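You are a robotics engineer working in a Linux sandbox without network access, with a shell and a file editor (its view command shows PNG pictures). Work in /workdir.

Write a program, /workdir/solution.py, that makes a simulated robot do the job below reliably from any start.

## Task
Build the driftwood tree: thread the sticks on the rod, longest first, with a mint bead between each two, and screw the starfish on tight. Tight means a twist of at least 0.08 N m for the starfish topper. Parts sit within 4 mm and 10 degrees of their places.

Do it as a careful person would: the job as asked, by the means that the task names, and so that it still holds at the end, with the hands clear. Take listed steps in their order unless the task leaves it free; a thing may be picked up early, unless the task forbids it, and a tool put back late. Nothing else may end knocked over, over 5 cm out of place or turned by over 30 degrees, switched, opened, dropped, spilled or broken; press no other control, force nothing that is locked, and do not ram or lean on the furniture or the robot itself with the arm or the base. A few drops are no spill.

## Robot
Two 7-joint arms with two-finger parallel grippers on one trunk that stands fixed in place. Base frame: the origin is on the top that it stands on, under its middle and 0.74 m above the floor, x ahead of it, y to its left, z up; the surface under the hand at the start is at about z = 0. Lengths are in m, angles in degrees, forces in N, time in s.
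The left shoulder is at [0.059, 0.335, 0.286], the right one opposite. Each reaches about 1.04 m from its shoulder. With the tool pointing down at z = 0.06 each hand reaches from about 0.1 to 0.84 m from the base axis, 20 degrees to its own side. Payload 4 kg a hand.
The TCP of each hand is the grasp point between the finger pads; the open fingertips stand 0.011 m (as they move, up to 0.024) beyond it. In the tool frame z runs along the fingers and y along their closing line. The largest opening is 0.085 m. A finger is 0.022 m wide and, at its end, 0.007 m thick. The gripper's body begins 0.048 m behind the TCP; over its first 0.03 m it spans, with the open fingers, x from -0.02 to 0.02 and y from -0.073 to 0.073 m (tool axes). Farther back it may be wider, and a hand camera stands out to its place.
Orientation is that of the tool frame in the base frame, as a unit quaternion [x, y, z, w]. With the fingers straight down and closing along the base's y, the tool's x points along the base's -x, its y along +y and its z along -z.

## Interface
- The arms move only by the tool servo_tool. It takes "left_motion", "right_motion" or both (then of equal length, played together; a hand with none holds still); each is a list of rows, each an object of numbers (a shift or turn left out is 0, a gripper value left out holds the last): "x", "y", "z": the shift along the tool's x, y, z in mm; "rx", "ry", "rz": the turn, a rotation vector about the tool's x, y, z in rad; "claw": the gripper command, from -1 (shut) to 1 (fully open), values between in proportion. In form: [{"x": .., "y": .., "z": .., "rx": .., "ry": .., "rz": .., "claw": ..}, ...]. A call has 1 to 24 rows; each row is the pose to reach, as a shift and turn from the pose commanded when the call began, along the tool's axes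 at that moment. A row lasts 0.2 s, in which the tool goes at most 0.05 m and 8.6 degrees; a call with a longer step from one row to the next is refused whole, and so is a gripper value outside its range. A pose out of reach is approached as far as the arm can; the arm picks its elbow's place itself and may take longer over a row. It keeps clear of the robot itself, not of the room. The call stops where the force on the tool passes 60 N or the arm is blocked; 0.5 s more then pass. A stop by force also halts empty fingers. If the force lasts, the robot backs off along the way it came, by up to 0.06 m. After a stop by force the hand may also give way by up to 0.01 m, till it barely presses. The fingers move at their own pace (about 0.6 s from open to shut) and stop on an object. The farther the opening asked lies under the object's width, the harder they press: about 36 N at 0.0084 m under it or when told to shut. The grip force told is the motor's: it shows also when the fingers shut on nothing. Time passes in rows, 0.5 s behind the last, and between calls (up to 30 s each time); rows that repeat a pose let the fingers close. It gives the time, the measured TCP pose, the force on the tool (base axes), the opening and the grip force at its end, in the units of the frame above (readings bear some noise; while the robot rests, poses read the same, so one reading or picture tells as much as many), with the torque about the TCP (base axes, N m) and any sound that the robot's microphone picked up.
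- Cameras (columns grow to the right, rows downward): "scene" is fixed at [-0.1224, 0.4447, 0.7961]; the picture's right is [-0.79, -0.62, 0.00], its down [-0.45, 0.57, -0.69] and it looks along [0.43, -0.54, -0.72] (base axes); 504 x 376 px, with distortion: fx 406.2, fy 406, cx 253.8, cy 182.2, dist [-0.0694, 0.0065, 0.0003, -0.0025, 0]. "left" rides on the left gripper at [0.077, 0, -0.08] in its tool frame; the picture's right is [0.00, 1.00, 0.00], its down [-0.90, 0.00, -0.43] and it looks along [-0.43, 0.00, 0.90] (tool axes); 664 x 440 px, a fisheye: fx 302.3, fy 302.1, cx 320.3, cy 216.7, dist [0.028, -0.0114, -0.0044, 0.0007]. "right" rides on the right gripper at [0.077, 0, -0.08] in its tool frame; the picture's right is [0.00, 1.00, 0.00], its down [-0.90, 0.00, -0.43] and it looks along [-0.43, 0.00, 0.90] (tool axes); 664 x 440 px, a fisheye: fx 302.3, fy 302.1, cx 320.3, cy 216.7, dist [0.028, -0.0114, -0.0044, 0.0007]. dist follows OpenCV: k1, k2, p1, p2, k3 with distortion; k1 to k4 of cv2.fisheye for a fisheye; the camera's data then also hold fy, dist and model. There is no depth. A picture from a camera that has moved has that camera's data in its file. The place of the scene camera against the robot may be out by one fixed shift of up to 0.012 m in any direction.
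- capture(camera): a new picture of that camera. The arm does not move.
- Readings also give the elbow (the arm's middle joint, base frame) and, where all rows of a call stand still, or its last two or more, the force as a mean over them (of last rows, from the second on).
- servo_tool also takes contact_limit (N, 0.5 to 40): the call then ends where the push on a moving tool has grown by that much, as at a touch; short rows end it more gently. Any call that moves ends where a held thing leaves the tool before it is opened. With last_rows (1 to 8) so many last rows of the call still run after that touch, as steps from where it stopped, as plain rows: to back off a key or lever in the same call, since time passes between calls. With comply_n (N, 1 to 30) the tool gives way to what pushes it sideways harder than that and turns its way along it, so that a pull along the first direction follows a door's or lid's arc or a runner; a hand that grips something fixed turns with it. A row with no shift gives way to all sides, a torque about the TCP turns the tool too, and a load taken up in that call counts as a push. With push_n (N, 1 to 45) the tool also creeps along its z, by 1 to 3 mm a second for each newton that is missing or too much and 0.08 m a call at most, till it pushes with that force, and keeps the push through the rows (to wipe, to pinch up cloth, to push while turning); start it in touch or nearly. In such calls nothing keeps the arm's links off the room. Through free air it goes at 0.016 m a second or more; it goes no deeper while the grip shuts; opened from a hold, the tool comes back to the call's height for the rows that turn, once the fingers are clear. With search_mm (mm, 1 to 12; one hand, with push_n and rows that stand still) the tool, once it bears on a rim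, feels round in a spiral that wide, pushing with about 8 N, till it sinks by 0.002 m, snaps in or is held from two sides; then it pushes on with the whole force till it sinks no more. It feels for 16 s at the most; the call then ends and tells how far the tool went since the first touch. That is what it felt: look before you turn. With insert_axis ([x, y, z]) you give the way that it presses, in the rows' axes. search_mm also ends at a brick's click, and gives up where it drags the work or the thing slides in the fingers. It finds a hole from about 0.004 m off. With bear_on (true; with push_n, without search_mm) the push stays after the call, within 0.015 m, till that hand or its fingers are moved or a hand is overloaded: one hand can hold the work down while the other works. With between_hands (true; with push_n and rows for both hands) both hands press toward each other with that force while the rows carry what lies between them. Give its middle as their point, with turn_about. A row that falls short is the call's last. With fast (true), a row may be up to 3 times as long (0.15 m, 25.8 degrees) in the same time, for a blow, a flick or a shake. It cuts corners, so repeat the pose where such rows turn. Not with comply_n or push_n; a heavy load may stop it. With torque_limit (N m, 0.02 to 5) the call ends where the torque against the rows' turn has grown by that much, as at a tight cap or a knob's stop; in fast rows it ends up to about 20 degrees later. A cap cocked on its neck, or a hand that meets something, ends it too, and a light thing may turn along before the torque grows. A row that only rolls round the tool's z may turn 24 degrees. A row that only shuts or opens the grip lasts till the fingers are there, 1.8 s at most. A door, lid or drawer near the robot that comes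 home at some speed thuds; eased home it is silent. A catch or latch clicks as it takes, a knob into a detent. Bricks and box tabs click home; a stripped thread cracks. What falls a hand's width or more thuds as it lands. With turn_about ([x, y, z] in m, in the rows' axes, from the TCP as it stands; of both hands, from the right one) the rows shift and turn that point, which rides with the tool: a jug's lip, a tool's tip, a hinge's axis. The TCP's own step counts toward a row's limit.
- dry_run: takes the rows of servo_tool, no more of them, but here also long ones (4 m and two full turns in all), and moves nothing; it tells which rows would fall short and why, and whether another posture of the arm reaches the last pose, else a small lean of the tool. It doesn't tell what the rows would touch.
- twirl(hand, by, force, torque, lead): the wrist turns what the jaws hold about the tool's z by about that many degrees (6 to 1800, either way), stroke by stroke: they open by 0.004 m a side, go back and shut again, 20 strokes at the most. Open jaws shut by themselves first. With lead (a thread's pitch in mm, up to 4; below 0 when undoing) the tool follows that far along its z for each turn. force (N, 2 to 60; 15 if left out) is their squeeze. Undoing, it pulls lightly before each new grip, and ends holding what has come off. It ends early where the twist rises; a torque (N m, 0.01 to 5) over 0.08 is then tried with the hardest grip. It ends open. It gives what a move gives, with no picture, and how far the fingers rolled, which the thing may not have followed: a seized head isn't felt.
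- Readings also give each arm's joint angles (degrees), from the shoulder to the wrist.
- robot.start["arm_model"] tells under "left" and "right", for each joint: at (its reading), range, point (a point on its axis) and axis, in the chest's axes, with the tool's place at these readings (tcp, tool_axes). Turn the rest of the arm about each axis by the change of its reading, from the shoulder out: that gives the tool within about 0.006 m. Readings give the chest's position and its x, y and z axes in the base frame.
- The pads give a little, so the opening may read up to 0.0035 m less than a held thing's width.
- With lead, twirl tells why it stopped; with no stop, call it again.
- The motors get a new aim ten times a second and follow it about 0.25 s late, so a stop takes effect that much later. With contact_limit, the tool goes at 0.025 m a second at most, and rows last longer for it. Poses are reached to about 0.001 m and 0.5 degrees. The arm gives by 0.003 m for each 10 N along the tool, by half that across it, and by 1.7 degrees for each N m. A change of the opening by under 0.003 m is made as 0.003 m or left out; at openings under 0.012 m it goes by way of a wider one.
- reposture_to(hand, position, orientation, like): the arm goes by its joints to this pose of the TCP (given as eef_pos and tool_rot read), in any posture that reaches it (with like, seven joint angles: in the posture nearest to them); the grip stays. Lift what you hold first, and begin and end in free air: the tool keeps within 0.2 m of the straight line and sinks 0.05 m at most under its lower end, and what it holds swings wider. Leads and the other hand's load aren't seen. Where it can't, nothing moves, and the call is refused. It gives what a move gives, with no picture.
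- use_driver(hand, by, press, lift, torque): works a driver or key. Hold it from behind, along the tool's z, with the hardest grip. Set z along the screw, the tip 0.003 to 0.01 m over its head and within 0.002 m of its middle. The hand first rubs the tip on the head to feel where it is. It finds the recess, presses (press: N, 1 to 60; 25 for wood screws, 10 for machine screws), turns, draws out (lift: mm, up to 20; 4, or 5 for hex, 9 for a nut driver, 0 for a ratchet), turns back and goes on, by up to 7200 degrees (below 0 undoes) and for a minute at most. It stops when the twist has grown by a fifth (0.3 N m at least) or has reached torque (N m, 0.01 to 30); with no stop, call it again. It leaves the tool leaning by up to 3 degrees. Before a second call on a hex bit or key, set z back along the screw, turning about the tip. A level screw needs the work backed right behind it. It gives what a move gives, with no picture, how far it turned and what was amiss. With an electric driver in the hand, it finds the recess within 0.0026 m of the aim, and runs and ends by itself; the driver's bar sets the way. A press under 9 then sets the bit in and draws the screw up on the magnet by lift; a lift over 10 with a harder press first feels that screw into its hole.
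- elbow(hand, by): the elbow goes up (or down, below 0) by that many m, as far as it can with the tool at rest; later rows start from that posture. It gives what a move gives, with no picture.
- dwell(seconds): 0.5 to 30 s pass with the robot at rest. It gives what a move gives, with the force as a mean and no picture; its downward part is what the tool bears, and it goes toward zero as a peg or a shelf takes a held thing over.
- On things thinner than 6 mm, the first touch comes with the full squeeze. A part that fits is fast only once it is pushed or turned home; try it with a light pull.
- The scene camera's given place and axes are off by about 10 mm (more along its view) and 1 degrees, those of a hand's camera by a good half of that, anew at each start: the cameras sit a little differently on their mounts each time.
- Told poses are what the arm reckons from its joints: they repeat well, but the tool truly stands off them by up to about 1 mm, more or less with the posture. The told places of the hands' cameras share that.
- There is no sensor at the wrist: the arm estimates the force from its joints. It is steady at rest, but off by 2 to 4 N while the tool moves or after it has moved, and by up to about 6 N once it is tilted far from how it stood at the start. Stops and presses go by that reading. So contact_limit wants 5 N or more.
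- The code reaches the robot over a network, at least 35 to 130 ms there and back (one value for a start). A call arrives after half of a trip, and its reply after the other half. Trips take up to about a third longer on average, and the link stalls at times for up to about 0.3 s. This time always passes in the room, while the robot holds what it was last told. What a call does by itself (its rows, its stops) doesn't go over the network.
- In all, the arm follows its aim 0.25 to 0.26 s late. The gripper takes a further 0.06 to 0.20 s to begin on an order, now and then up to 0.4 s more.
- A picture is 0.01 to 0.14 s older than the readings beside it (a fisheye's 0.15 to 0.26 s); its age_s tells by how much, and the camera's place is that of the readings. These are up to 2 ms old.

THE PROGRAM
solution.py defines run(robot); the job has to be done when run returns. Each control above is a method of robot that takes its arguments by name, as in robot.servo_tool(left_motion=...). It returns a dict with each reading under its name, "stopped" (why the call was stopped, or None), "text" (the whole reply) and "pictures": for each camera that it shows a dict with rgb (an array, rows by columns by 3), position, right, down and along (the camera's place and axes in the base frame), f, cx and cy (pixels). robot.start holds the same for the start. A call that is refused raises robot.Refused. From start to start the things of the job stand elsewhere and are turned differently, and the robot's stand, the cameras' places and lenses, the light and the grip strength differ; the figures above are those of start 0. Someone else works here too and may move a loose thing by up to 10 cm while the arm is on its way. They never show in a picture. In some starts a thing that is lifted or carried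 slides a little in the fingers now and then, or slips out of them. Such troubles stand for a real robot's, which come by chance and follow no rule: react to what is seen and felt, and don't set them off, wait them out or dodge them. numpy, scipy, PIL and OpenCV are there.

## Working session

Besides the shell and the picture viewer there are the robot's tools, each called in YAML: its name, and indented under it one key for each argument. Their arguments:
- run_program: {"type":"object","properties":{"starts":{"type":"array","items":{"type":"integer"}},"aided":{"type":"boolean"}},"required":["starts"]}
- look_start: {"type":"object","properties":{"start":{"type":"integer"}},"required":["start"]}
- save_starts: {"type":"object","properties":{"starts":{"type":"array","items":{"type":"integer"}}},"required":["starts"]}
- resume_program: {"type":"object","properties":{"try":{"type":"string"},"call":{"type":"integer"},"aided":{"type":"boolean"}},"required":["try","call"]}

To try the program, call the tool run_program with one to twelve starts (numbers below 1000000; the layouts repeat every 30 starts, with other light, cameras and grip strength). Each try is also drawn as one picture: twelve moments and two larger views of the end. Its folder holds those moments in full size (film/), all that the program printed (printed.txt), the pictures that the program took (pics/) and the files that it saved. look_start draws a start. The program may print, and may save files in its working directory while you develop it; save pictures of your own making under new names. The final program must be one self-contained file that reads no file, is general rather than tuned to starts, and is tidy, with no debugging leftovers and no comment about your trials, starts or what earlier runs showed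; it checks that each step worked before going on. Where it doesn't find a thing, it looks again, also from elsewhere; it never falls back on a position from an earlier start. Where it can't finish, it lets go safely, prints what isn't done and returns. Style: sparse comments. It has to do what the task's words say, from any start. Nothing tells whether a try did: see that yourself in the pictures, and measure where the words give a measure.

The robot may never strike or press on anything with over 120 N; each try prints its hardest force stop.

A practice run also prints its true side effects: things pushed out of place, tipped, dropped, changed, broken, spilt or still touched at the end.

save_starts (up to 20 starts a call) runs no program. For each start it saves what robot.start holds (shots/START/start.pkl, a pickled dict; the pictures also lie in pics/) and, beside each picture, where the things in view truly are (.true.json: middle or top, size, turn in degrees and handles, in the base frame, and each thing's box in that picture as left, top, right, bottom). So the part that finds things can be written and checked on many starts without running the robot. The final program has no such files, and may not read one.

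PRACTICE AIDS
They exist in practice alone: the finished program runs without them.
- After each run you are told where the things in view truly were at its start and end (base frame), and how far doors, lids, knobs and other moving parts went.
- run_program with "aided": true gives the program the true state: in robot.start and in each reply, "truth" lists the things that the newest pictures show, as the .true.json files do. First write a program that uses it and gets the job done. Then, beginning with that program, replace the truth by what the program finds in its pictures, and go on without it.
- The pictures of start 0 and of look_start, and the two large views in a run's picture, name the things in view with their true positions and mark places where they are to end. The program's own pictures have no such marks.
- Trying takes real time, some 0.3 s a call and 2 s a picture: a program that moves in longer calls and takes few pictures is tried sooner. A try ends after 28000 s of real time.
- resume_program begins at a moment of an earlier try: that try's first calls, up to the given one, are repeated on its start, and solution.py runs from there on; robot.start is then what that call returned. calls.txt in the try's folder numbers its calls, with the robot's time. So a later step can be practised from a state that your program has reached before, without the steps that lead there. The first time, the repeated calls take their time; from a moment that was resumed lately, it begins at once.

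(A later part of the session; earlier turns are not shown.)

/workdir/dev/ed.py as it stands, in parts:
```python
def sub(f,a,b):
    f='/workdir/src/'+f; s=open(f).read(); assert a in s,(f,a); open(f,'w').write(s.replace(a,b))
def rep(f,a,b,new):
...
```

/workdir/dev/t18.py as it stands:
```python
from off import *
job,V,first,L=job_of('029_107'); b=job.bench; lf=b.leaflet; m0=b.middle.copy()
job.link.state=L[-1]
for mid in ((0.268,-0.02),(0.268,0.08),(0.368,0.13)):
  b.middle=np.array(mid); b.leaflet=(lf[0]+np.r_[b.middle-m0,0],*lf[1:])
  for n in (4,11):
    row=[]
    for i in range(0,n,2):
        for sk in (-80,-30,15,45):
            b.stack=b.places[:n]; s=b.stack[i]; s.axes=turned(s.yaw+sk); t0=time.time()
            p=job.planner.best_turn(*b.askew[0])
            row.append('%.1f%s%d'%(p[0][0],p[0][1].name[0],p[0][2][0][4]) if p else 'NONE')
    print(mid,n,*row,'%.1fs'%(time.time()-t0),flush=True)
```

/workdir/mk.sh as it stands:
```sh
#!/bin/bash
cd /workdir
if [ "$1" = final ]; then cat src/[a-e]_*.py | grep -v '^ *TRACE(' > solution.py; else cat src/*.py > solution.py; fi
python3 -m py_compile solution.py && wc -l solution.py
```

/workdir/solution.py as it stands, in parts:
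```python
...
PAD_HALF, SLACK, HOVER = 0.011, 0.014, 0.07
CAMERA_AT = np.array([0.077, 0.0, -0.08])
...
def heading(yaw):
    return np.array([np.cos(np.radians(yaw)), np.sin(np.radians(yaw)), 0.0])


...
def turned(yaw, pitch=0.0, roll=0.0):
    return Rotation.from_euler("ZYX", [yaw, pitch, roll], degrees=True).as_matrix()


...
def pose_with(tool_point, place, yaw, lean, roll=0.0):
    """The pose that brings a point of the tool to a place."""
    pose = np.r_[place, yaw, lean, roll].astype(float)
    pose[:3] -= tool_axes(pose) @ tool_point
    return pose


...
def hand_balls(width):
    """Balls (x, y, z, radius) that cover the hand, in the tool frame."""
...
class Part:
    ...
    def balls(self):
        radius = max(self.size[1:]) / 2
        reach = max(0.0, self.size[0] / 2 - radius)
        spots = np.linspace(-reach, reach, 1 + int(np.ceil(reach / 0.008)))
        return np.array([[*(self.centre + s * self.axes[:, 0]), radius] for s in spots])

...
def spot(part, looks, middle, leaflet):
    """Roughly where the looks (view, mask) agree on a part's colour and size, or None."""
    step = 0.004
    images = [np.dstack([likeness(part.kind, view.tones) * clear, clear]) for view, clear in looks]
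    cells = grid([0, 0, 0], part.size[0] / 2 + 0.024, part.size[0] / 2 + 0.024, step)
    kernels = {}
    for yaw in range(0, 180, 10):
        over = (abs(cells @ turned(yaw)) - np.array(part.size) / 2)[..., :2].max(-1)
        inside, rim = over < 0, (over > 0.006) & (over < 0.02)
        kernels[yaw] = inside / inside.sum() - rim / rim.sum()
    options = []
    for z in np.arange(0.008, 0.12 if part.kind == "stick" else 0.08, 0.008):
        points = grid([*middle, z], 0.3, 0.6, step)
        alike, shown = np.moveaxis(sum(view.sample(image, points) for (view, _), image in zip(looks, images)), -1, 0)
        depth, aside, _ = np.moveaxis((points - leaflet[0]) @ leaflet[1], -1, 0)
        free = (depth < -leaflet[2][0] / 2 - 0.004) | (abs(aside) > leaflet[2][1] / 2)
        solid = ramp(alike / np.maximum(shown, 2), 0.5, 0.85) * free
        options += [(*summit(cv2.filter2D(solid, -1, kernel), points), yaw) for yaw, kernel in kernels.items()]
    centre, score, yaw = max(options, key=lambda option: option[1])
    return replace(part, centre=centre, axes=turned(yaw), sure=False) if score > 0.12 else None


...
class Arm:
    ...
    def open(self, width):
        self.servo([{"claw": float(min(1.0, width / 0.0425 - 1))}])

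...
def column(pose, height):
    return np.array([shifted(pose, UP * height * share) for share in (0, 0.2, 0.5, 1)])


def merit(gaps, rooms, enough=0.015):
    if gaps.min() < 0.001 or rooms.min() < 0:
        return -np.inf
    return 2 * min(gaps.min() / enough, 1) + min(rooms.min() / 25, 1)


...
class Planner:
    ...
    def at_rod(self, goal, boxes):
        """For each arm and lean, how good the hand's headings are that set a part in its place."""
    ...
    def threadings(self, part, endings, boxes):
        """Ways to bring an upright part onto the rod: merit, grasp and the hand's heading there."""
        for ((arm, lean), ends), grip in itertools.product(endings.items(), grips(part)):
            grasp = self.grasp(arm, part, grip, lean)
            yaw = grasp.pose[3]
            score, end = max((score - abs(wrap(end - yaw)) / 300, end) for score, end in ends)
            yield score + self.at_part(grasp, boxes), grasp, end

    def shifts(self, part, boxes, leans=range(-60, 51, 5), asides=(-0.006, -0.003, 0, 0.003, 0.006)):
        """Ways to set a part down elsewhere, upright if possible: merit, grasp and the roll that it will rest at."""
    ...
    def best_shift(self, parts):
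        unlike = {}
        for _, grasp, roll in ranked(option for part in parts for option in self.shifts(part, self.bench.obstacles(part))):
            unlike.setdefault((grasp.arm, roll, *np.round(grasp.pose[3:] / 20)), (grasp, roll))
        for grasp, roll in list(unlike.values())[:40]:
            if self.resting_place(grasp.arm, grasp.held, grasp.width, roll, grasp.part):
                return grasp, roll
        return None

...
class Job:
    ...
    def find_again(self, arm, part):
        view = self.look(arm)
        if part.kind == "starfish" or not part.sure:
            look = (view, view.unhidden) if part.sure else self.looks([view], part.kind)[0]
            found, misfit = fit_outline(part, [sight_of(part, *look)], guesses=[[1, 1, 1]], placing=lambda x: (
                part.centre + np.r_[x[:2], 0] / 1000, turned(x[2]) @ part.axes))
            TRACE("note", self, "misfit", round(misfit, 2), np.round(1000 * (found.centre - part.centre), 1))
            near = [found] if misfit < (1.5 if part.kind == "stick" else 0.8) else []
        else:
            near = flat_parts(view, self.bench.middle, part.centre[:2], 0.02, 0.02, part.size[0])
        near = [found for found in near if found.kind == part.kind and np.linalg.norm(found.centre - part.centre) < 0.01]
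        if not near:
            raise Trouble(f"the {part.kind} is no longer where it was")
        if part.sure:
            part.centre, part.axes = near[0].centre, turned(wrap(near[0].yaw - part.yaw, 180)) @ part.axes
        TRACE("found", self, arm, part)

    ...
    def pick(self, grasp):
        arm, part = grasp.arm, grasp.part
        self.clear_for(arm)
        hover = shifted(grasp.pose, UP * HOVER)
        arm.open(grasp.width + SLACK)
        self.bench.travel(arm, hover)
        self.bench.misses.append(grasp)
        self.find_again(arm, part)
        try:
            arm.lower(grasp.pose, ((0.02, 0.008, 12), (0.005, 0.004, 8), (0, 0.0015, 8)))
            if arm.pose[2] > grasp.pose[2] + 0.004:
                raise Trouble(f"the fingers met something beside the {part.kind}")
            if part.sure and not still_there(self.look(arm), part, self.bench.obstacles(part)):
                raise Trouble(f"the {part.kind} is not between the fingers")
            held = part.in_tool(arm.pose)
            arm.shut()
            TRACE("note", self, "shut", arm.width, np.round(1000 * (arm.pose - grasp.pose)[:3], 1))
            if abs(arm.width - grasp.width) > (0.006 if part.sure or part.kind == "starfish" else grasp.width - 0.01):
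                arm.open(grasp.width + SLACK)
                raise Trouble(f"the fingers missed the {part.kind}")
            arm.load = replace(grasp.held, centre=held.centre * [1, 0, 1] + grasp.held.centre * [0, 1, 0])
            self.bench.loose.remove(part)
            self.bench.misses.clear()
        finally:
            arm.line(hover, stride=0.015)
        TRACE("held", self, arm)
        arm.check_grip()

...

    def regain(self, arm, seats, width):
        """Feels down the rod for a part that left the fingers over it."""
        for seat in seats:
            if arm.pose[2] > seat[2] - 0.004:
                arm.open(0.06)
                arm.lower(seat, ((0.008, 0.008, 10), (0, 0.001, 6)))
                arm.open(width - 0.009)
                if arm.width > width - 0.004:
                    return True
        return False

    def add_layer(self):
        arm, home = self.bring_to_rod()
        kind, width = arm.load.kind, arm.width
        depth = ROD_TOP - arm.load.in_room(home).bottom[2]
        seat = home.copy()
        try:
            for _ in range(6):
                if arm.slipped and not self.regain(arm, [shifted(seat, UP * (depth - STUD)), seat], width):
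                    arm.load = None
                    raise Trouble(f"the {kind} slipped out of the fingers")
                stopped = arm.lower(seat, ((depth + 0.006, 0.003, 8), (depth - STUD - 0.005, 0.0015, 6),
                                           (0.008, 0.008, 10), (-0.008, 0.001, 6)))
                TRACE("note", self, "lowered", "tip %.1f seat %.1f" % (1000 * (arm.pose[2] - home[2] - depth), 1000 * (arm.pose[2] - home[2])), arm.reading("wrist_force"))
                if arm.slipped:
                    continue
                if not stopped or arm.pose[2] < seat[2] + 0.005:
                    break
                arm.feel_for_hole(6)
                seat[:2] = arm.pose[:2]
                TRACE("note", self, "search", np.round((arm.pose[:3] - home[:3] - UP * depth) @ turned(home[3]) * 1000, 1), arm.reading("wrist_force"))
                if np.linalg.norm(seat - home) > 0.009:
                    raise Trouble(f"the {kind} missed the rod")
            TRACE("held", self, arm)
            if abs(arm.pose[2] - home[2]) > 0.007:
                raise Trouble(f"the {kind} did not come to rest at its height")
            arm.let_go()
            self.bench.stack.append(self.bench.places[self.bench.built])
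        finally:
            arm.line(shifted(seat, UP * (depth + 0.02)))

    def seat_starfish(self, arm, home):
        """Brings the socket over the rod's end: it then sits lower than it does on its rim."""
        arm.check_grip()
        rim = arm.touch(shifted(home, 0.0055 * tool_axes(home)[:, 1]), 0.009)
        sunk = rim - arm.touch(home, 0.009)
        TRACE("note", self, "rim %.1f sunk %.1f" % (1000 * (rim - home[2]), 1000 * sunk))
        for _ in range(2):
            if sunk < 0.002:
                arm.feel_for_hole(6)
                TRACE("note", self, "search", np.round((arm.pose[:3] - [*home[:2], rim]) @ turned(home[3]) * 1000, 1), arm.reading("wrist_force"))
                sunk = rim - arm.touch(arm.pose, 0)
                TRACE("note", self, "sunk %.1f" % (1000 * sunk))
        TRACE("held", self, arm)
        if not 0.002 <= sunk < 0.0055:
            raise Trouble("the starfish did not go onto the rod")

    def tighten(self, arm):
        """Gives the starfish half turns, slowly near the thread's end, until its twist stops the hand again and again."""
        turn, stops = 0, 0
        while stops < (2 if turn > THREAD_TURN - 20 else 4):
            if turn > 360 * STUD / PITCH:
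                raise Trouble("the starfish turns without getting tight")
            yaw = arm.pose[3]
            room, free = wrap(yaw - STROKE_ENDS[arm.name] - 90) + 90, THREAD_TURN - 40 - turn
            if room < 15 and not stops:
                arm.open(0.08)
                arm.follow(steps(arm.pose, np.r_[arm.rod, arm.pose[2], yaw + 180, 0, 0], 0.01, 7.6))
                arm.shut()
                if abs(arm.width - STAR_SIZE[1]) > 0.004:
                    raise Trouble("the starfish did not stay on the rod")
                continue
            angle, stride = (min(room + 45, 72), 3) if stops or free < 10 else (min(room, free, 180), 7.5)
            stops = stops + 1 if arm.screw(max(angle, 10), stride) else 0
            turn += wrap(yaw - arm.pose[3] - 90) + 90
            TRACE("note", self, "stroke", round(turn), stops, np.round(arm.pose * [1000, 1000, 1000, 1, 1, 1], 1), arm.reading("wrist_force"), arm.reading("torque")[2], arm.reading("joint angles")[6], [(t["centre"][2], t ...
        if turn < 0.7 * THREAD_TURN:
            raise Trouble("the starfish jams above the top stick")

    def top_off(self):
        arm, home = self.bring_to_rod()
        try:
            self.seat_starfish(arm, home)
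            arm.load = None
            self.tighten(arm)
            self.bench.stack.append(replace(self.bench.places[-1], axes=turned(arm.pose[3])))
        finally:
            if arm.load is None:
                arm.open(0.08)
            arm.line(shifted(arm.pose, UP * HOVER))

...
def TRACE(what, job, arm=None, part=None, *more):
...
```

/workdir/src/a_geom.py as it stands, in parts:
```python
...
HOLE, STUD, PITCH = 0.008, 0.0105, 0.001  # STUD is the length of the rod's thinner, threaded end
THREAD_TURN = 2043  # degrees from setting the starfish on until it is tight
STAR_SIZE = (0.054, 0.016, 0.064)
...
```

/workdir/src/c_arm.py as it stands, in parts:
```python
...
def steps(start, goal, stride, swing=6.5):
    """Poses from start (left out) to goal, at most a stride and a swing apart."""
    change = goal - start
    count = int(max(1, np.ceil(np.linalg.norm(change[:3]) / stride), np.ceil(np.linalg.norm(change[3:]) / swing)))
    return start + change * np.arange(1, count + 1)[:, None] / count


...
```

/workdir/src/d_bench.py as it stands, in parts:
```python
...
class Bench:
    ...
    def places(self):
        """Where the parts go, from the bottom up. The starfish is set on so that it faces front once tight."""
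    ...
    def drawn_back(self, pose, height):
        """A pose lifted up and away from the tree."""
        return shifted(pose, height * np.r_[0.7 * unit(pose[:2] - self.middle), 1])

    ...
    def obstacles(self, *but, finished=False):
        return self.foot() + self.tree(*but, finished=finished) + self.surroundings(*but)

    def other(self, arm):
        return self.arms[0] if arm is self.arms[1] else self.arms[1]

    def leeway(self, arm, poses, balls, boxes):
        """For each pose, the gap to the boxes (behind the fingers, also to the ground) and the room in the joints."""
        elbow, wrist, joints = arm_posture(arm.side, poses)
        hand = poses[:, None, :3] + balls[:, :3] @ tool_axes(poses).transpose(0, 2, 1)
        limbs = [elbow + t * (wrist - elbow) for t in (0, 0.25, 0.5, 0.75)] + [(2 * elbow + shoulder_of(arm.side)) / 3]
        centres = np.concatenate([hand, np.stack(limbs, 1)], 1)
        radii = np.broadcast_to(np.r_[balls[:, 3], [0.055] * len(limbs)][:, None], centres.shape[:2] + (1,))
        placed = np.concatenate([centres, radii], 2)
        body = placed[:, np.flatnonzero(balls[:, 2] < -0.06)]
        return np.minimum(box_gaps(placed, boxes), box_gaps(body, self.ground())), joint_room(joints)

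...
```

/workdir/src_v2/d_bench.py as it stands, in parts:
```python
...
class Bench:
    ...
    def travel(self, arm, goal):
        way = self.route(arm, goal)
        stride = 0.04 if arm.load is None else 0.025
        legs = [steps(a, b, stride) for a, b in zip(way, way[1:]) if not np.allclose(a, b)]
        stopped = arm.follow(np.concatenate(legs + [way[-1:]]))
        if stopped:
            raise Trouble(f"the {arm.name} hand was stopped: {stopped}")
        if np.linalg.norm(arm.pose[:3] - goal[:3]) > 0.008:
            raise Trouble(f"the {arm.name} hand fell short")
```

run_program:
  starts: [128,131,134,136]
  aided: true

```text
start 128: the program ran to its end; ended at 1174 s after 577 calls; force stops 0; side effects: none; picture: runs/031_start128/film.png
truly, at the start (base frame, m): driftwood stick middle [0.293, 0.245, 0.019], turned -88.0 degrees; mint barrel bead middle [0.358, -0.155, 0.02], turned -90.0 degrees; driftwood stick middle [0.237, -0.185, 0.019], turned -92.0 degrees; mint barrel bead middle [0.358, -0.21, 0.02], turned -90.0 degrees; driftwood stick middle [0.426, 0.206, 0.019], turned -95.0 degrees; mint barrel bead middle [0.358, -0.265, 0.02], turned -90.0 degrees; driftwood stick middle [0.233, 0.23, 0.019], turned -87.0 degrees; mint barrel bead middle [0.413, -0.163, 0.02], turned 127.0 degrees; driftwood stick middle [0.298, -0.205, 0.019], turned -86.0 degrees; mint barrel bead middle [0.432, -0.257, 0.02], turned 10.0 degrees; driftwood stick middle [0.351, 0.18, 0.019], turned -93.0 degrees; starfish topper middle [0.434, 0.091, 0.044], turned 33.0 degrees; driftwood tree leaflet middle [0.576, 0.047, 0.133], turned -90.0 degrees; slate tree foot middle [0.318, 0.03, 0.115], turned -90.0 degrees; driftwood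 project board middle [0.318, 0.03, 0.011], turned -90.0 degrees
truly, at the end (base frame, m): driftwood stick middle [0.318, 0.031, 0.059], turned -79.0 degrees; mint barrel bead middle [0.318, 0.031, 0.102], turned -90.0 degrees; driftwood stick middle [0.317, 0.031, 0.087], turned -116.0 degrees; mint barrel bead middle [0.318, 0.03, 0.131], turned -80.0 degrees; driftwood stick middle [0.318, 0.03, 0.116], turned 108.0 degrees; mint barrel bead middle [0.318, 0.03, 0.16], turned -99.0 degrees; driftwood stick middle [0.318, 0.03, 0.145], turned -102.0 degrees; driftwood stick middle [0.318, 0.03, 0.174], turned -70.0 degrees; mint barrel bead middle [0.319, 0.03, 0.189], turned 10.0 degrees; driftwood stick middle [0.318, 0.03, 0.203], turned -104.0 degrees; starfish topper middle [0.318, 0.03, 0.242], turned 89.0 degrees
  #571 stroke 2061 2 [317.9  28.9 243.7  73.6   0.1   0.1] [ 1.   1.2 -0.9] -0.24 46.5 [(0.242, 89.0)]
The tree is built and the starfish is tight.

start 131: the program ran to its end; ended at 1377 s after 647 calls; force stops 0; side effects: none; picture: runs/031_start131/film.png
truly, at the start (base frame, m): driftwood stick middle [0.243, 0.145, 0.019], turned -88.0 degrees; mint barrel bead middle [0.322, -0.254, 0.02], turned 73.0 degrees; driftwood stick middle [0.18, -0.276, 0.019], turned -109.0 degrees; mint barrel bead middle [0.308, -0.31, 0.02], turned -90.0 degrees; driftwood stick middle [0.359, 0.135, 0.019], turned -93.0 degrees; mint barrel bead middle [0.308, -0.365, 0.02], turned -90.0 degrees; driftwood stick middle [0.183, 0.13, 0.019], turned -87.0 degrees; mint barrel bead middle [0.363, -0.28, 0.02], turned -90.0 degrees; driftwood stick middle [0.248, -0.305, 0.019], turned -86.0 degrees; mint barrel bead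 middle [0.356, -0.32, 0.02], turned 17.0 degrees; driftwood stick middle [0.301, 0.08, 0.019], turned -93.0 degrees; starfish topper middle [0.365, -0.087, 0.044], turned 97.0 degrees; driftwood tree leaflet middle [0.516, -0.098, 0.133], turned -90.0 degrees; slate tree foot middle [0.268, -0.07, 0.115], turned -90.0 degrees; driftwood project board middle [0.268, -0.07, 0.011], turned -90.0 degrees
truly, at the end (base frame, m): driftwood stick middle [0.268, -0.07, 0.059], turned -83.0 degrees; mint barrel bead middle [0.268, -0.07, 0.131], turned 71.0 degrees; driftwood stick middle [0.267, -0.069, 0.087], turned -116.0 degrees; mint barrel bead middle [0.268, -0.069, 0.102], turned -92.0 degrees; driftwood stick middle [0.267, -0.07, 0.116], turned 108.0 degrees; mint barrel bead middle [0.268, -0.069, 0.073], turned -93.0 degrees; driftwood stick middle [0.268, -0.069, 0.145], turned -101.0 degrees; mint barrel bead middle [0.268, -0.07, 0.189], turned -92.0 degrees; driftwood stick middle [0.268, -0.07, 0.174], turned -62.0 degrees; mint barrel bead middle [0.268, -0.07, 0.16], turned 30.0 degrees; driftwood stick middle [0.268, -0.07, 0.203], turned -99.0 degrees; starfish topper middle [0.268, -0.07, 0.242], turned -89.0 degrees
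  #639 stroke 2058 2 [ 268.1  -68.9  243.3 -104.5   -0.1    0.1] [ 1.   0.8 -3. ] -0.15 19.0 [(0.242, -89.0)]
The tree is built and the starfish is tight.

start 134: the program ran to its end; ended at 1126 s after 591 calls; force stops 0; side effects: none; picture: runs/031_start134/film.png
truly, at the start (base frame, m): driftwood stick middle [0.343, 0.245, 0.019], turned -88.0 degrees; mint barrel bead middle [0.408, -0.155, 0.02], turned -90.0 degrees; driftwood stick middle [0.287, -0.185, 0.019], turned -92.0 degrees; mint barrel bead middle [0.408, -0.21, 0.02], turned -90.0 degrees; driftwood stick middle [0.459, 0.235, 0.019], turned -93.0 degrees; mint barrel bead middle [0.408, -0.265, 0.02], turned -90.0 degrees; driftwood stick middle [0.283, 0.23, 0.019], turned -87.0 degrees; mint barrel bead middle [0.463, -0.18, 0.02], turned -90.0 degrees; driftwood stick middle [0.348, -0.205, 0.019], turned -86.0 degrees; mint barrel bead middle [0.463, -0.24, 0.02], turned -90.0 degrees; driftwood stick middle [0.401, 0.18, 0.019], turned -93.0 degrees; starfish topper middle [0.496, -0.09, 0.044], turned 73.0 degrees; slate tree foot middle [0.368, 0.03, 0.115], turned -90.0 degrees; driftwood tree leaflet middle [0.63, 0.041, 0.133], turned -92.0 degrees; driftwood project board middle [0.368, 0.03, 0.011], turned -90.0 degrees
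truly, at the end (base frame, m): driftwood stick middle [0.367, 0.03, 0.059], turned -81.0 degrees; driftwood stick middle [0.367, 0.029, 0.087], turned -115.0 degrees; mint barrel bead middle [0.368, 0.03, 0.073], turned -88.0 degrees; driftwood stick middle [0.369, 0.031, 0.116], turned -73.0 degrees; mint barrel bead middle [0.368, 0.029, 0.189], turned -92.0 degrees; driftwood stick middle [0.368, 0.029, 0.145], turned -102.0 degrees; mint barrel bead middle [0.368, 0.03, 0.131], turned -94.0 degrees; driftwood stick middle [0.368, 0.029, 0.174], turned -66.0 degrees; driftwood stick middle [0.368, 0.029, 0.203], turned -99.0 degrees; starfish topper middle [0.368, 0.029, 0.242], turned -97.0 degrees
  #586 stroke 2069 2 [ 368.    29.5  243.3 -114.5   -0.     0.2] [-0.2  0.   0.5] 0.03 13.9 [(0.242, -97.0)]
The tree is built and the starfish is tight.

start 136: the program ran to its end; ended at 1212 s after 602 calls; force stops 0; side effects: none; picture: runs/031_start136/film.png
truly, at the start (base frame, m): driftwood stick middle [0.243, 0.295, 0.019], turned -88.0 degrees; mint barrel bead middle [0.316, -0.115, 0.02], turned -31.0 degrees; driftwood stick middle [0.187, -0.135, 0.019], turned -92.0 degrees; mint barrel bead middle [0.308, -0.16, 0.02], turned -90.0 degrees; driftwood stick middle [0.359, 0.285, 0.019], turned -93.0 degrees; mint barrel bead middle [0.308, -0.215, 0.02], turned -90.0 degrees; driftwood stick middle [0.183, 0.28, 0.019], turned -87.0 degrees; mint barrel bead middle [0.363, -0.13, 0.02], turned -90.0 degrees; driftwood stick middle [0.248, -0.155, 0.019], turned -86.0 degrees; mint barrel bead middle [0.363, -0.19, 0.02], turned -90.0 degrees; driftwood stick middle [0.301, 0.23, 0.019], turned -93.0 degrees;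 starfish topper middle [0.376, 0.118, 0.044], turned -134.0 degrees; driftwood tree leaflet middle [0.522, 0.036, 0.133], turned -91.0 degrees; slate tree foot middle [0.268, 0.08, 0.115], turned -90.0 degrees; driftwood project board middle [0.268, 0.08, 0.011], turned -90.0 degrees
truly, at the end (base frame, m): driftwood stick middle [0.269, 0.08, 0.059], turned -82.0 degrees; mint barrel bead middle [0.268, 0.081, 0.16], turned -32.0 degrees; driftwood stick middle [0.267, 0.082, 0.087], turned -115.0 degrees; driftwood stick middle [0.267, 0.081, 0.116], turned 109.0 degrees; mint barrel bead middle [0.269, 0.08, 0.102], turned -93.0 degrees; driftwood stick middle [0.269, 0.081, 0.145], turned -101.0 degrees; driftwood stick middle [0.268, 0.081, 0.174], turned -65.0 degrees; driftwood stick middle [0.268, 0.081, 0.203], turned -97.0 degrees; starfish topper middle [0.268, 0.081, 0.242], turned -97.0 degrees
  #595 stroke 2066 2 [268.5  81.8 243.7  68.4  -0.    0. ] [-2.1 -0.7  0.2] -0.2 57.5 [(0.242, -97.0)]
The tree is built and the starfish is tight.
```

```bash
cd /workdir; for d in runs/031*; do echo == $d; grep -E "^\{|fan|TURN|turned|TROUBLE|CRASH|heard|rim" $d/out.txt | cut -c1-150; grep stroke $d/out.txt | tail -4 | cut -c1-170; done
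```

```text
== runs/031_start128
{6: (0, 20.0), 11: (3, -20.0)}
  #103 TROUBLE the fingers met something beside the stick
  #135 fan [0] true [-1]
  #244 TROUBLE fake knock
  #269 fan [38, 34, 36] true [37, 35, 34]
  #269 TURN right [393. -42.  73. 496.  30.   0.] -38.0
  #278 turned 0.0163 None [  4.3 -14.2   2.5]
  #307 fan [4, -2, -2] true [3, -2, -3]
  #427 TROUBLE fake knock
  #456 fan [4, -2, -2, -24, -32, -28] true [3, -3, -4, -25, -29, -29]
  #456 TURN left [355.  84. 160. 236.  30.   0.] 24.0
  #467 turned 0.0163 None [2.  5.4 0. ]
  #499 fan [4, -2, 0, 0, 0, -4] true [3, -2, -2, -2, -7, -7]
  #522 rim 0.2 sunk -0.2 
  #565 stroke 1925 0 [318.2  29.6 244.7  29.9  -0.   -0.1] [-0.9 -1.7 -0.6] -0.09 86.3 [(0.242, -152.0)]
  #569 stroke 2003 0 [318.8  29.6 243.7 132.1   0.2  -0.2] [-0.3  2.2 -1.1] 0.17 -7.8 [(0.242, 130.0)]
  #570 stroke 2059 1 [318.1  28.9 243.7  76.    0.1   0.1] [ 0.6  0.5 -1.1] -0.04 44.3 [(0.242, 92.0)]
  #571 stroke 2061 2 [317.9  28.9 243.7  73.6   0.1   0.1] [ 1.   1.2 -0.9] -0.24 46.5 [(0.242, 89.0)]
== runs/031_start131
{2: (0, -12.0), 11: (1, 12.0)}
  #151 TROUBLE fake knock
  #178 fan [-12] true [-13]
  #178 TURN right [274.  12.  75. 266.   0.   0.] 11.999999999999986
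  #186 turned 0.0233 None [1.1 1.8 1.6]
  #216 fan [0] true [-1]
   #337 heard: thud
  #337 TROUBLE the stick slipped out of the fingers
  #369 fan [0, 0, 2] true [-1, -2, 0]
  #486 TROUBLE fake knock
  #521 fan [0, 8, 12, 6, 8, 8] true [-1, 10, 11, 12, 13, 11]
  #521 TURN left [291.   9.  99. 254.  45.   0.] -8.0
  #532 turned 0.0233 None [-1.8  0.8 -1. ]
  #563 fan [0, -2, 0, -2, 0, -2] true [-1, -2, -1, -1, 0, -2]
  #587 rim -0.1 sunk 0.4 
  #630 stroke 1819 0 [268.4 -70.3 244.3 134.7   0.   -0.1] [-1.2  1.2 -2.7] -0.07 -98.4 [(0.242, 134.0)]
  #634 stroke 1998 0 [268.1 -69.4 243.7 135.1  -0.3   0. ] [-1.3 -3.1 -2.4] -0.15 -98.5 [(0.242, -45.0)]
  #638 stroke 2053 1 [268.  -68.9 243.3 -99.3  -0.1   0.1] [ 1.6  1.2 -2.8] -0.11 24.0 [(0.242, -84.0)]
  #639 stroke 2058 2 [ 268.1  -68.9  243.3 -104.5   -0.1    0.1] [ 1.   0.8 -3. ] -0.15 19.0 [(0.242, -89.0)]
== runs/031_start134
{2: (0, 60.0), 11: (2, -12.0)}
  #52 TROUBLE the starfish is no longer where it was
  #159 TROUBLE fake knock
  #185 fan [62] true [61]
  #185 TURN left [457.  -3.  75. 520.   0.   0.] -62.0
  #196 turned 0.0186 None [-0.2 -2.1  0.3]
  #219 fan [2] true [1]
  #450 TROUBLE fake knock
  #475 fan [2, 0, -14, -12, -18, -14] true [1, -2, -15, -14, -16, -14]
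  #475 TURN right [376. -48. 131. 456.  30.   0.] 14.000000000000014
  #487 turned 0.0201 None [ 3.2 -4.3  0.7]
  #519 fan [2, 0, -2, 0, 0, -4] true [1, -1, -3, -2, -3, -2]
  #539 rim -1.0 sunk 2.8 
  #577 stroke 1819 0 [367.3  29.6 243.9 134.8   0.1  -0.1] [ 4.  -0.7  0.5] -0.04 -86.0 [(0.242, 138.0)]
  #581 stroke 1999 0 [367.7  29.3 243.4 135.   -0.1   0.1] [-0.7 -0.6  1.2] 0.02 -86.5 [(0.242, -42.0)]
  #585 stroke 2042 1 [367.8  29.3 243.4 -87.6  -0.    0. ] [ 1.5 -0.7  0.5] -0.04 38.7 [(0.242, -72.0)]
  #586 stroke 2069 2 [ 368.    29.5  243.3 -114.5   -0.     0.2] [-0.2  0.   0.5] 0.03 13.9 [(0.242, -97.0)]
== runs/031_start136
{2: (0, -12.0), 11: (5, -20.0)}
  #104 TROUBLE fake knock
  #134 fan [-10] true [-12]
  #134 TURN left [265.   1.  75. 448.   0.   0.] 9.999999999999972
  #144 turned 0.0232 None [-1.1 -0.7  1. ]
  #173 fan [2] true [0]
  #325 fan [2, 0, 2] true [0, 0, 0]
  #451 TROUBLE fake knock
  #479 fan [2, 0, 0, 0, -6, -14] true [0, -1, -1, -1, -4, -18]
  #479 TURN left [277. 107. 218. 250.  30.   0.] 14.0
  #489 turned 0.0237 None [-1.2 -0.1  0.8]
  #521 fan [2, 0, 0, 2, 0, 0] true [0, 0, -1, 0, -2, 1]
  #548 rim 0.5 sunk 3.0 
  #589 stroke 1924 0 [268.1  81.5 243.5  29.9  -0.1   0. ] [-1.2  0.6  0.4] 0.06 95.5 [(0.242, 30.0)]
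  #593 stroke 2003 0 [268.4  81.7 243.9 131.3  -0.1   0.2] [-1.9 -0.4  0.7] 0.13 -3.8 [(0.242, -49.0)]
  #594 stroke 2065 1 [268.6  81.9 243.7  69.3  -0.2  -0. ] [-1.4  0.2  0.9] -0.12 56.6 [(0.242, -95.0)]
  #595 stroke 2066 2 [268.5  81.8 243.7  68.4  -0.    0. ] [-2.1 -0.7  0.2] -0.2 57.5 [(0.242, -97.0)]
```

```bash
cd /workdir && grep -h "rim" runs/02[569]*/out.txt | cut -c1-40 | tr '\n' ';'; echo; for s in 128 131; do grep -B6 -A4 "rim" runs/031_start$s/out.txt | cut -c1-150; done; grep -c "search" runs/031*/out.txt runs/029*/out.txt | tr '\n' ' '
```

```text
  #412 rim 0.2 sunk 3.1 ;  #311 rim 0.1 sunk 3.0 ;  #336 rim 0.7 sunk 2.9 ;  #312 rim -0.1 sunk 3.2 ;  #313 rim 0.0 sunk 2.8 ;  #412 rim -0.3 sunk 0.0 ;  #475 rim 0.3 sunk 3.1 ;  #353 rim 0.2 sunk 3.1 ;  #327 rim 0.2 sunk 2.8 ;  #499 rim 0.7 sunk 3.2 ;  #509 rim 0.2 sunk 2.9 ;  #686 rim 0.6 sunk 2.9 ;  #366 rim 0.0 sunk 3.1 ;  #437 rim 0.2 sunk 2.8 ;  #382 rim 0.1 sunk 0.1 ;  #363 rim 0.3 sunk 2.8 ;  #609 rim -0.4 sunk 3.0 ;  #299 rim 0.3 sunk 2.7 ;  #636 rim 1.0 sunk 2.9 ;  #385 rim 0.4 sunk -0.1 ;
  #499 PLAN 11 starfish left [-146.   -0.  153.] 938.0
  #507 misfit 0.1 [-0.9 -0.6  0. ]
  #507 found: true-est [-1.4 -0.2  0. ] yaw 0 tilt 0
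  #512 shut 0.016 [0.6 0.4 0.6]
  #513 held: true-est [-2.2  0.1 -0.1] yaw 0 tilt 1
  #516 held: true-est [-1.  -0.4  0. ] yaw 0 tilt 1
  #522 rim 0.2 sunk -0.2 
   #523 the left tool went since the first touch: [-0.0028, 0.0004, -0.003]
   #523 stopped in row 3 (left hand): it sank and bears again, or is held from two sides; the commanded pose is now the measured one
  #523 search [ 2.5  0.9 -2.8] [ 2.8 -0.6 -3.7]
  #524 sunk 2.8 
  #563 PLAN 11 starfish right [118.  -0. 153.] 1117.0
  #572 misfit 0.04 [-0.5 -0.6  0. ]
  #572 found: true-est [-0.5 -0.2  0. ] yaw 0 tilt 0
  #577 shut 0.0161 [ 0.1 -0.1  0. ]
  #578 held: true-est [-0.1 -0.1  0.1] yaw 1 tilt 1
  #580 held: true-est [-0.5 -0.3  0.4] yaw 0 tilt 0
  #587 rim -0.1 sunk 0.4 
   #588 the right tool went since the first touch: [-0.0004, 0.0003, -0.0002]
  #588 search [ 0.6  0.7 -3.1] [0.4 1.6 3.8]
  #589 sunk 3.1 
  #589 held: true-est [-0.7 -0.7  0.2] yaw 0 tilt 0
runs/031_start128/out.txt:7 runs/031_start131/out.txt:9 runs/031_start134/out.txt:2 runs/031_start136/out.txt:6 runs/029_start103/out.txt:6 runs/029_start105/out.txt:6 runs/029_start106/out.txt:10 runs/029_start107/out.txt:6 runs/029_start108/out.txt:7 runs/029_start109/out.txt:3 runs/029_start110/out.txt:8 runs/029_start111/out.txt:8 
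```

```bash
cd /workdir && sed -i 's/THREAD_TURN = 2043/THREAD_TURN = 2046/' src/a_geom.py && ./mk.sh final && awk 'length>120 {print FILENAME":"FNR": "$0}' solution.py; python3 - <<'EOF'
import ast,re,collections
s=open('solution.py').read(); t=ast.parse(s)
words=collections.Counter(re.findall(r'\w+',s))
for n in ast.walk(t):
    if isinstance(n,(ast.FunctionDef,ast.ClassDef)) and words[n.name]<2: print('unused def',n.name)
    if isinstance(n,ast.FunctionDef):
        st={x.id for x in ast.walk(n) if isinstance(x,ast.Name) and isinstance(x.ctx,ast.Store)}|{a.arg for a in n.args.args}
        ld={x.id for x in ast.walk(n) if isinstance(x,ast.Name) and isinstance(x.ctx,ast.Load)}
        if st-ld-{'_'}: print(n.name,st-ld-{'_'})
for n in t.body:
    if isinstance(n,ast.Assign):
        for x in ast.walk(n.targets[0]):
            if isinstance(x,ast.Name) and words[x.id]<2: print('unused const',x.id)
print(re.findall(r'\n{4,}.{0,30}',s), re.findall(r'[^\n]\n\n?(?:def|class) \w+',s))
EOF
```

```text
1577 solution.py
solution.py:230:         self.tones = np.dstack([np.log(rgb.mean(2) + 12), smooth[..., 0] - smooth[..., 1], smooth[..., 2] - smooth[..., 1]])
solution.py:969:                     via = (up + over) / 2 + spread * scatter.normal([0.04, 0, 0.06, 0, 0, 0], [0.09, 0.12, 0.08, 25, 22, 0])
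solution.py:980:         poses = np.concatenate([steps(a, b, stride) for a, b in zip(way, way[1:]) if not np.allclose(a, b)] + [way[-1:]])
solution.py:1068:             poses = np.array([pose_with(CAMERA_AT, eye, yaw, lean) for yaw in range(0, 360, 15) for lean in range(-35, 11, 15)])
solution.py:1100:         return merit(*self.bench.leeway(grasp.arm, column(grasp.pose, HOVER), balls, boxes)) + 0.5 * own_side - 0.7 * failures
solution.py:1132:                 heights = (balls[:, :3] - grasp.held.centre) @ grasp.held.axes @ up - balls[:, 3] + abs(up) @ part.size / 2
solution.py:1146:         for _, grasp, roll in ranked(option for part in parts for option in self.shifts(part, self.bench.obstacles(part))):
solution.py:1159:             arc = np.array([pose_with(pad, stick.centre + (stick.size[0] / 2 - inset) * heading(yaw), yaw + facing, lean)
solution.py:1161:             poses = np.r_[arc, [bench.drawn_back(arc[i], height) for i in (0, -1) for height in np.linspace(0, HOVER, 8)]]
solution.py:1168:         return [other for other in self.bench.loose if other is not part and np.linalg.norm(other.centre - part.centre) < 0.12
solution.py:1186:                 gaps, rooms = np.min([bench.leeway(arm, poses[usable] + [0, 0, lift, 0, 0, 0], hand_balls(width + SLACK), boxes)
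solution.py:1191:         endings = self.at_rod(next(part for part in bench.places[bench.built:] if part.size == held.size), [bench.leaflet])
solution.py:1195:             onward = self.threadings(part, endings, later) if part.upright else self.shifts(part, boxes, (-45, 45), (0,))
solution.py:1333:         near = [found for found in near if found.kind == part.kind and np.linalg.norm(found.centre - part.centre) < 0.01]
solution.py:1499:         """Gives the starfish half turns, slowly near the thread's end, until its twist stops the hand again and again."""
solution.py:1569:             print(f"Not done: {layers - self.bench.built} of {layers} sticks and beads, and the starfish, because {trouble}.")
regain {'self'}
seat_starfish {'self'}
tighten {'self'}
[] [')\nclass Part', 's\nclass Grasp']
```

```bash
cd /workdir/dev && cat > /tmp/e.py <<'EOF'
from ed import *
sub(B,'''np.dstack([np.log(rgb.mean(2) + 12), smooth[..., 0] - smooth[..., 1], smooth[..., 2] - smooth[..., 1]])''','''np.dstack([np.log(rgb.mean(2) + 12), smooth[..., [0, 2]] - smooth[..., [1]]])''')
sub(D,'''                    via = (up + over) / 2 + spread * scatter.normal([0.04, 0, 0.06, 0, 0, 0], [0.09, 0.12, 0.08, 25, 22, 0])
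''','''                    detour = scatter.normal([0.04, 0, 0.06, 0, 0, 0], [0.09, 0.12, 0.08, 25, 22, 0])
                    via = (up + over) / 2 + spread * detour
''')
sub(D,'''        poses = np.concatenate([steps(a, b, stride) for a, b in zip(way, way[1:]) if not np.allclose(a, b)] + [way[-1:]])
''','''        legs = [steps(a, b, stride) for a, b in zip(way, way[1:]) if not np.allclose(a, b)]
        poses = np.concatenate(legs + [way[-1:]])
''')
sub(E,'''np.array([pose_with(CAMERA_AT, eye, yaw, lean) for yaw in range(0, 360, 15) for lean''','''np.array([pose_with(CAMERA_AT, eye, yaw, lean)
                              for yaw in range(0, 360, 15) for lean''')
sub(E,'''        return merit(*self.bench.leeway(grasp.arm, column(grasp.pose, HOVER), balls, boxes)) + 0.5 * own_side - 0.7 * failures
''','''        gaps, rooms = self.bench.leeway(grasp.arm, column(grasp.pose, HOVER), balls, boxes)
        return merit(gaps, rooms) + 0.5 * own_side - 0.7 * failures
''')
sub(E,'''                heights = (balls[:, :3] - grasp.held.centre) @ grasp.held.axes @ up - balls[:, 3] + abs(up) @ part.size / 2
''','''                heights = (balls[:, :3] - grasp.held.centre) @ grasp.held.axes @ up - balls[:, 3]
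                heights += abs(up) @ part.size / 2
''')
sub(E,'''        unlike = {}
        for _, grasp, roll in ranked(option for part in parts for option in self.shifts(part, self.bench.obstacles(part))):
''','''        options = [option for part in parts for option in self.shifts(part, self.bench.obstacles(part))]
        unlike = {}
        for _, grasp, roll in ranked(options):
''')
sub(E,'''            arc = np.array([pose_with(pad, stick.centre + (stick.size[0] / 2 - inset) * heading(yaw), yaw + facing, lean)
''','''            radius = stick.size[0] / 2 - inset
            arc = np.array([pose_with(pad, stick.centre + radius * heading(yaw), yaw + facing, lean)
''')
sub(E,'''            poses = np.r_[arc, [bench.drawn_back(arc[i], height) for i in (0, -1) for height in np.linspace(0, HOVER, 8)]]
            score = merit(*bench.leeway(arm, poses, balls''','''            ways_in = [bench.drawn_back(arc[i], height) for i in (0, -1) for height in np.linspace(0, HOVER, 8)]
            score = merit(*bench.leeway(arm, np.r_[arc, ways_in], balls''')
sub(E,'''        return [other for other in self.bench.loose if other is not part and np.linalg.norm(other.centre - part.centre) < 0.12
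''','''        return [other for other in self.bench.loose
                if other is not part and np.linalg.norm(other.centre - part.centre) < 0.12
''')
sub(E,'''                gaps, rooms = np.min([bench.leeway(arm, poses[usable] + [0, 0, lift, 0, 0, 0], hand_balls(width + SLACK), boxes)
''','''                gaps, rooms = np.min([bench.leeway(arm, poses[usable] + [0, 0, lift, 0, 0, 0], hand, boxes)
''')
sub(E,'''        options = []
        for axes in (turned(yaw, 0, roll)''','''        hand, options = hand_balls(width + SLACK), []
        for axes in (turned(yaw, 0, roll)''')
sub(E,'''        endings = self.at_rod(next(part for part in bench.places[bench.built:] if part.size == held.size), [bench.leaflet])
''','''        goal = next(part for part in bench.places[bench.built:] if part.size == held.size)
        endings = self.at_rod(goal, [bench.leaflet])
''')
sub(E,'''            onward = self.threadings(part, endings, later) if part.upright else self.shifts(part, boxes, (-45, 45), (0,))
''','''            if part.upright:
                onward = self.threadings(part, endings, later)
            else:
                onward = self.shifts(part, boxes, (-45, 45), (0,))
''')
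sub(E,'''        near = [found for found in near if found.kind == part.kind and np''','''        near = [found for found in near
                if found.kind == part.kind and np''')
sub(E,'"""Gives the starfish half turns, slowly near the thread\'s end, until its twist stops the hand again and again."""','"""Gives the starfish half turns, slowly near the thread\'s end, until its twist keeps stopping the hand."""')
sub(E,'''            print(f"Not done: {layers - self.bench.built} of {layers} sticks and beads, and the starfish, because {trouble}.")
''','''            print(f"Not done: {layers - self.bench.built} of {layers} sticks and beads, and the starfish,",
                  f"because {trouble}.")
''')
# the three steps that need only an arm become its methods
s=open('/workdir/src/'+E).read()
def cut(a,b):
    global s
    i=s.index(a); j=s.index(b,i+1); t=s[i:j]; s=s[:i]+s[j:]
    return t.replace('TRACE("note", self,','TRACE("note", self.link.robot.job,').replace('TRACE("held", self, arm)','TRACE("held", self.link.robot.job, self)').replace('(self, arm, ','(self, ').replace('(self, arm)','(self)').replace('arm.','self.')
t=cut('    def regain(','    def add_layer')+cut('    def seat_starfish(','    def tighten')+cut('    def tighten(','    def top_off')
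s=s.replace('self.regain(arm, ','arm.regain(').replace('self.seat_starfish(arm, ','arm.seat_starfish(').replace('self.tighten(arm)','arm.tighten()')
open('/workdir/src/'+E,'w').write(s)
c=open('/workdir/src/'+C).read()
open('/workdir/src/'+C,'w').write(c.rstrip('\n')+'\n\n'+t+'\n')
EOF
tail -c 200 ../src/c_arm.py | cat -A | tail -5; head -3 ../src/d_bench.py; PYTHONPATH=. python3 /tmp/e.py; cd ..; ./mk.sh final; awk 'length>120' solution.py; sed -n '/    def look(self):/,/^def arm_boxes/p' solution.py; cd dev; timeout 300 python3 p2.py 2 18 | cut -c1-250; timeout 200 python3 t14.py 029_108; timeout 100 python3 t18.py | head -2
```

```text
    def look(self):$
        time.sleep(0.5)$
        return View(self.link.robot.capture(camera=self.name)["pictures"][self.name], self)$
$
$
def limb_box(a, b, width):
    along = unit(b - a)
    across = unit(np.cross(along, [0.3, 1.0, 0.1]))
1591 solution.py
    def look(self):
        time.sleep(0.5)
        return View(self.link.robot.capture(camera=self.name)["pictures"][self.name], self)

    def regain(self, seats, width):
        """Feels down the rod for a part that left the fingers over it."""
        for seat in seats:
            if self.pose[2] > seat[2] - 0.004:
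                self.open(0.06)
                self.lower(seat, ((0.008, 0.008, 10), (0, 0.001, 6)))
                self.open(width - 0.009)
                if self.width > width - 0.004:
                    return True
        return False

    def seat_starfish(self, home):
        """Brings the socket over the rod's end: it then sits lower than it does on its rim."""
        self.check_grip()
        rim = self.touch(shifted(home, 0.0055 * tool_axes(home)[:, 1]), 0.009)
        sunk = rim - self.touch(home, 0.009)
        for _ in range(2):
            if sunk < 0.002:
                self.feel_for_hole(6)
                sunk = rim - self.touch(self.pose, 0)
        if not 0.002 <= sunk < 0.0055:
            raise Trouble("the starfish did not go onto the rod")

    def tighten(self):
        """Gives the starfish half turns, slowly near the thread's end, until its twist keeps stopping the hand."""
        turn, stops = 0, 0
        while stops < (2 if turn > THREAD_TURN - 20 else 4):
            if turn > 360 * STUD / PITCH:
                raise Trouble("the starfish turns without getting tight")
            yaw = self.pose[3]
            room, free = wrap(yaw - STROKE_ENDS[self.name] - 90) + 90, THREAD_TURN - 40 - turn
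            if room < 15 and not stops:
                self.open(0.08)
                self.follow(steps(self.pose, np.r_[self.rod, self.pose[2], yaw + 180, 0, 0], 0.01, 7.6))
                self.shut()
                if abs(self.width - STAR_SIZE[1]) > 0.004:
                    raise Trouble("the starfish did not stay on the rod")
                continue
            angle, stride = (min(room + 45, 72), 3) if stops or free < 10 else (min(room, free, 180), 7.5)
            stops = stops + 1 if self.screw(max(angle, 10), stride) else 0
            turn += wrap(yaw - self.pose[3] - 90) + 90
        if turn < 0.7 * THREAD_TURN:
            raise Trouble("the starfish jams above the top stick")


def limb_box(a, b, width):
    along = unit(b - a)
    across = unit(np.cross(along, [0.3, 1.0, 0.1]))
    axes = np.c_[along, across, np.cross(along, across)]
    return (a + b) / 2, axes, (np.linalg.norm(b - a) + width, width, width)


def arm_boxes(arm):
2 [0.27 0.08] [R11 r w54 [177.  -0.   0.] roll0-> [ 100. -100.] [-105.   -0.    0.] 6s] [R6 r w25 [-87.  -0.   0.] roll0-> [-40. 260.] [-150.   -0.    0.] 5s] 6:l210/26>260(5.7) 11:r165/0>156(6.2) 14.4
18 [0.27 0.03] [R11 l w34 [136.  -0.   0.] roll0-> [100.  60.] [-168.  -37.  -47.] 7s] 11:l134/0>156(6.2) 10.3
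029_108 45 0 12 ('rough', False, 0.054, array([-1., -1., -1.]), 55)
029_108 122 0 12 ('rough', False, 0.054, array([-1.,  0., -2.]), 91)
029_108 177 0 12 ('rough', False, 0.054, array([-1.,  0., -2.]), 91)
029_108 246 0 12 ('rough', False, 0.054, array([-1., -1., -2.]), 91)
029_108 327 0 12
(0.268, -0.02) 4 1.6r15 2.0r30 1.8l15 1.8l15 3.4l15 3.4l15 3.4l15 2.9r15 0.6s
(0.268, -0.02) 11 1.6r15 2.0r30 1.8l15 1.8l15 2.5l15 3.0l30 2.1l30 2.0r30 2.0r30 2.0r30 2.7r30 2.7r30 2.4l15 2.7l30 2.9l-15 2.4l-15 2.5l-15 2.6r-15 3.0r30 2.6r30 3.1r0 3.1r0 3.1l0 3.1r0 0.8sTraceback (most recent call last):
  File "/workdir/dev/t18.py", line 13, in <module>
    print(mid,n,*row,'%.1fs'%(time.time()-t0),flush=True)
    ~~~~~^^^^^^^^^^^^^^^^^^^^^^^^^^^^^^^^^^^^^^^^^^^^^^^^
BrokenPipeError: [Errno 32] Broken pipe
Exception ignored on flushing sys.stdout:
BrokenPipeError: [Errno 32] Broken pipe
```

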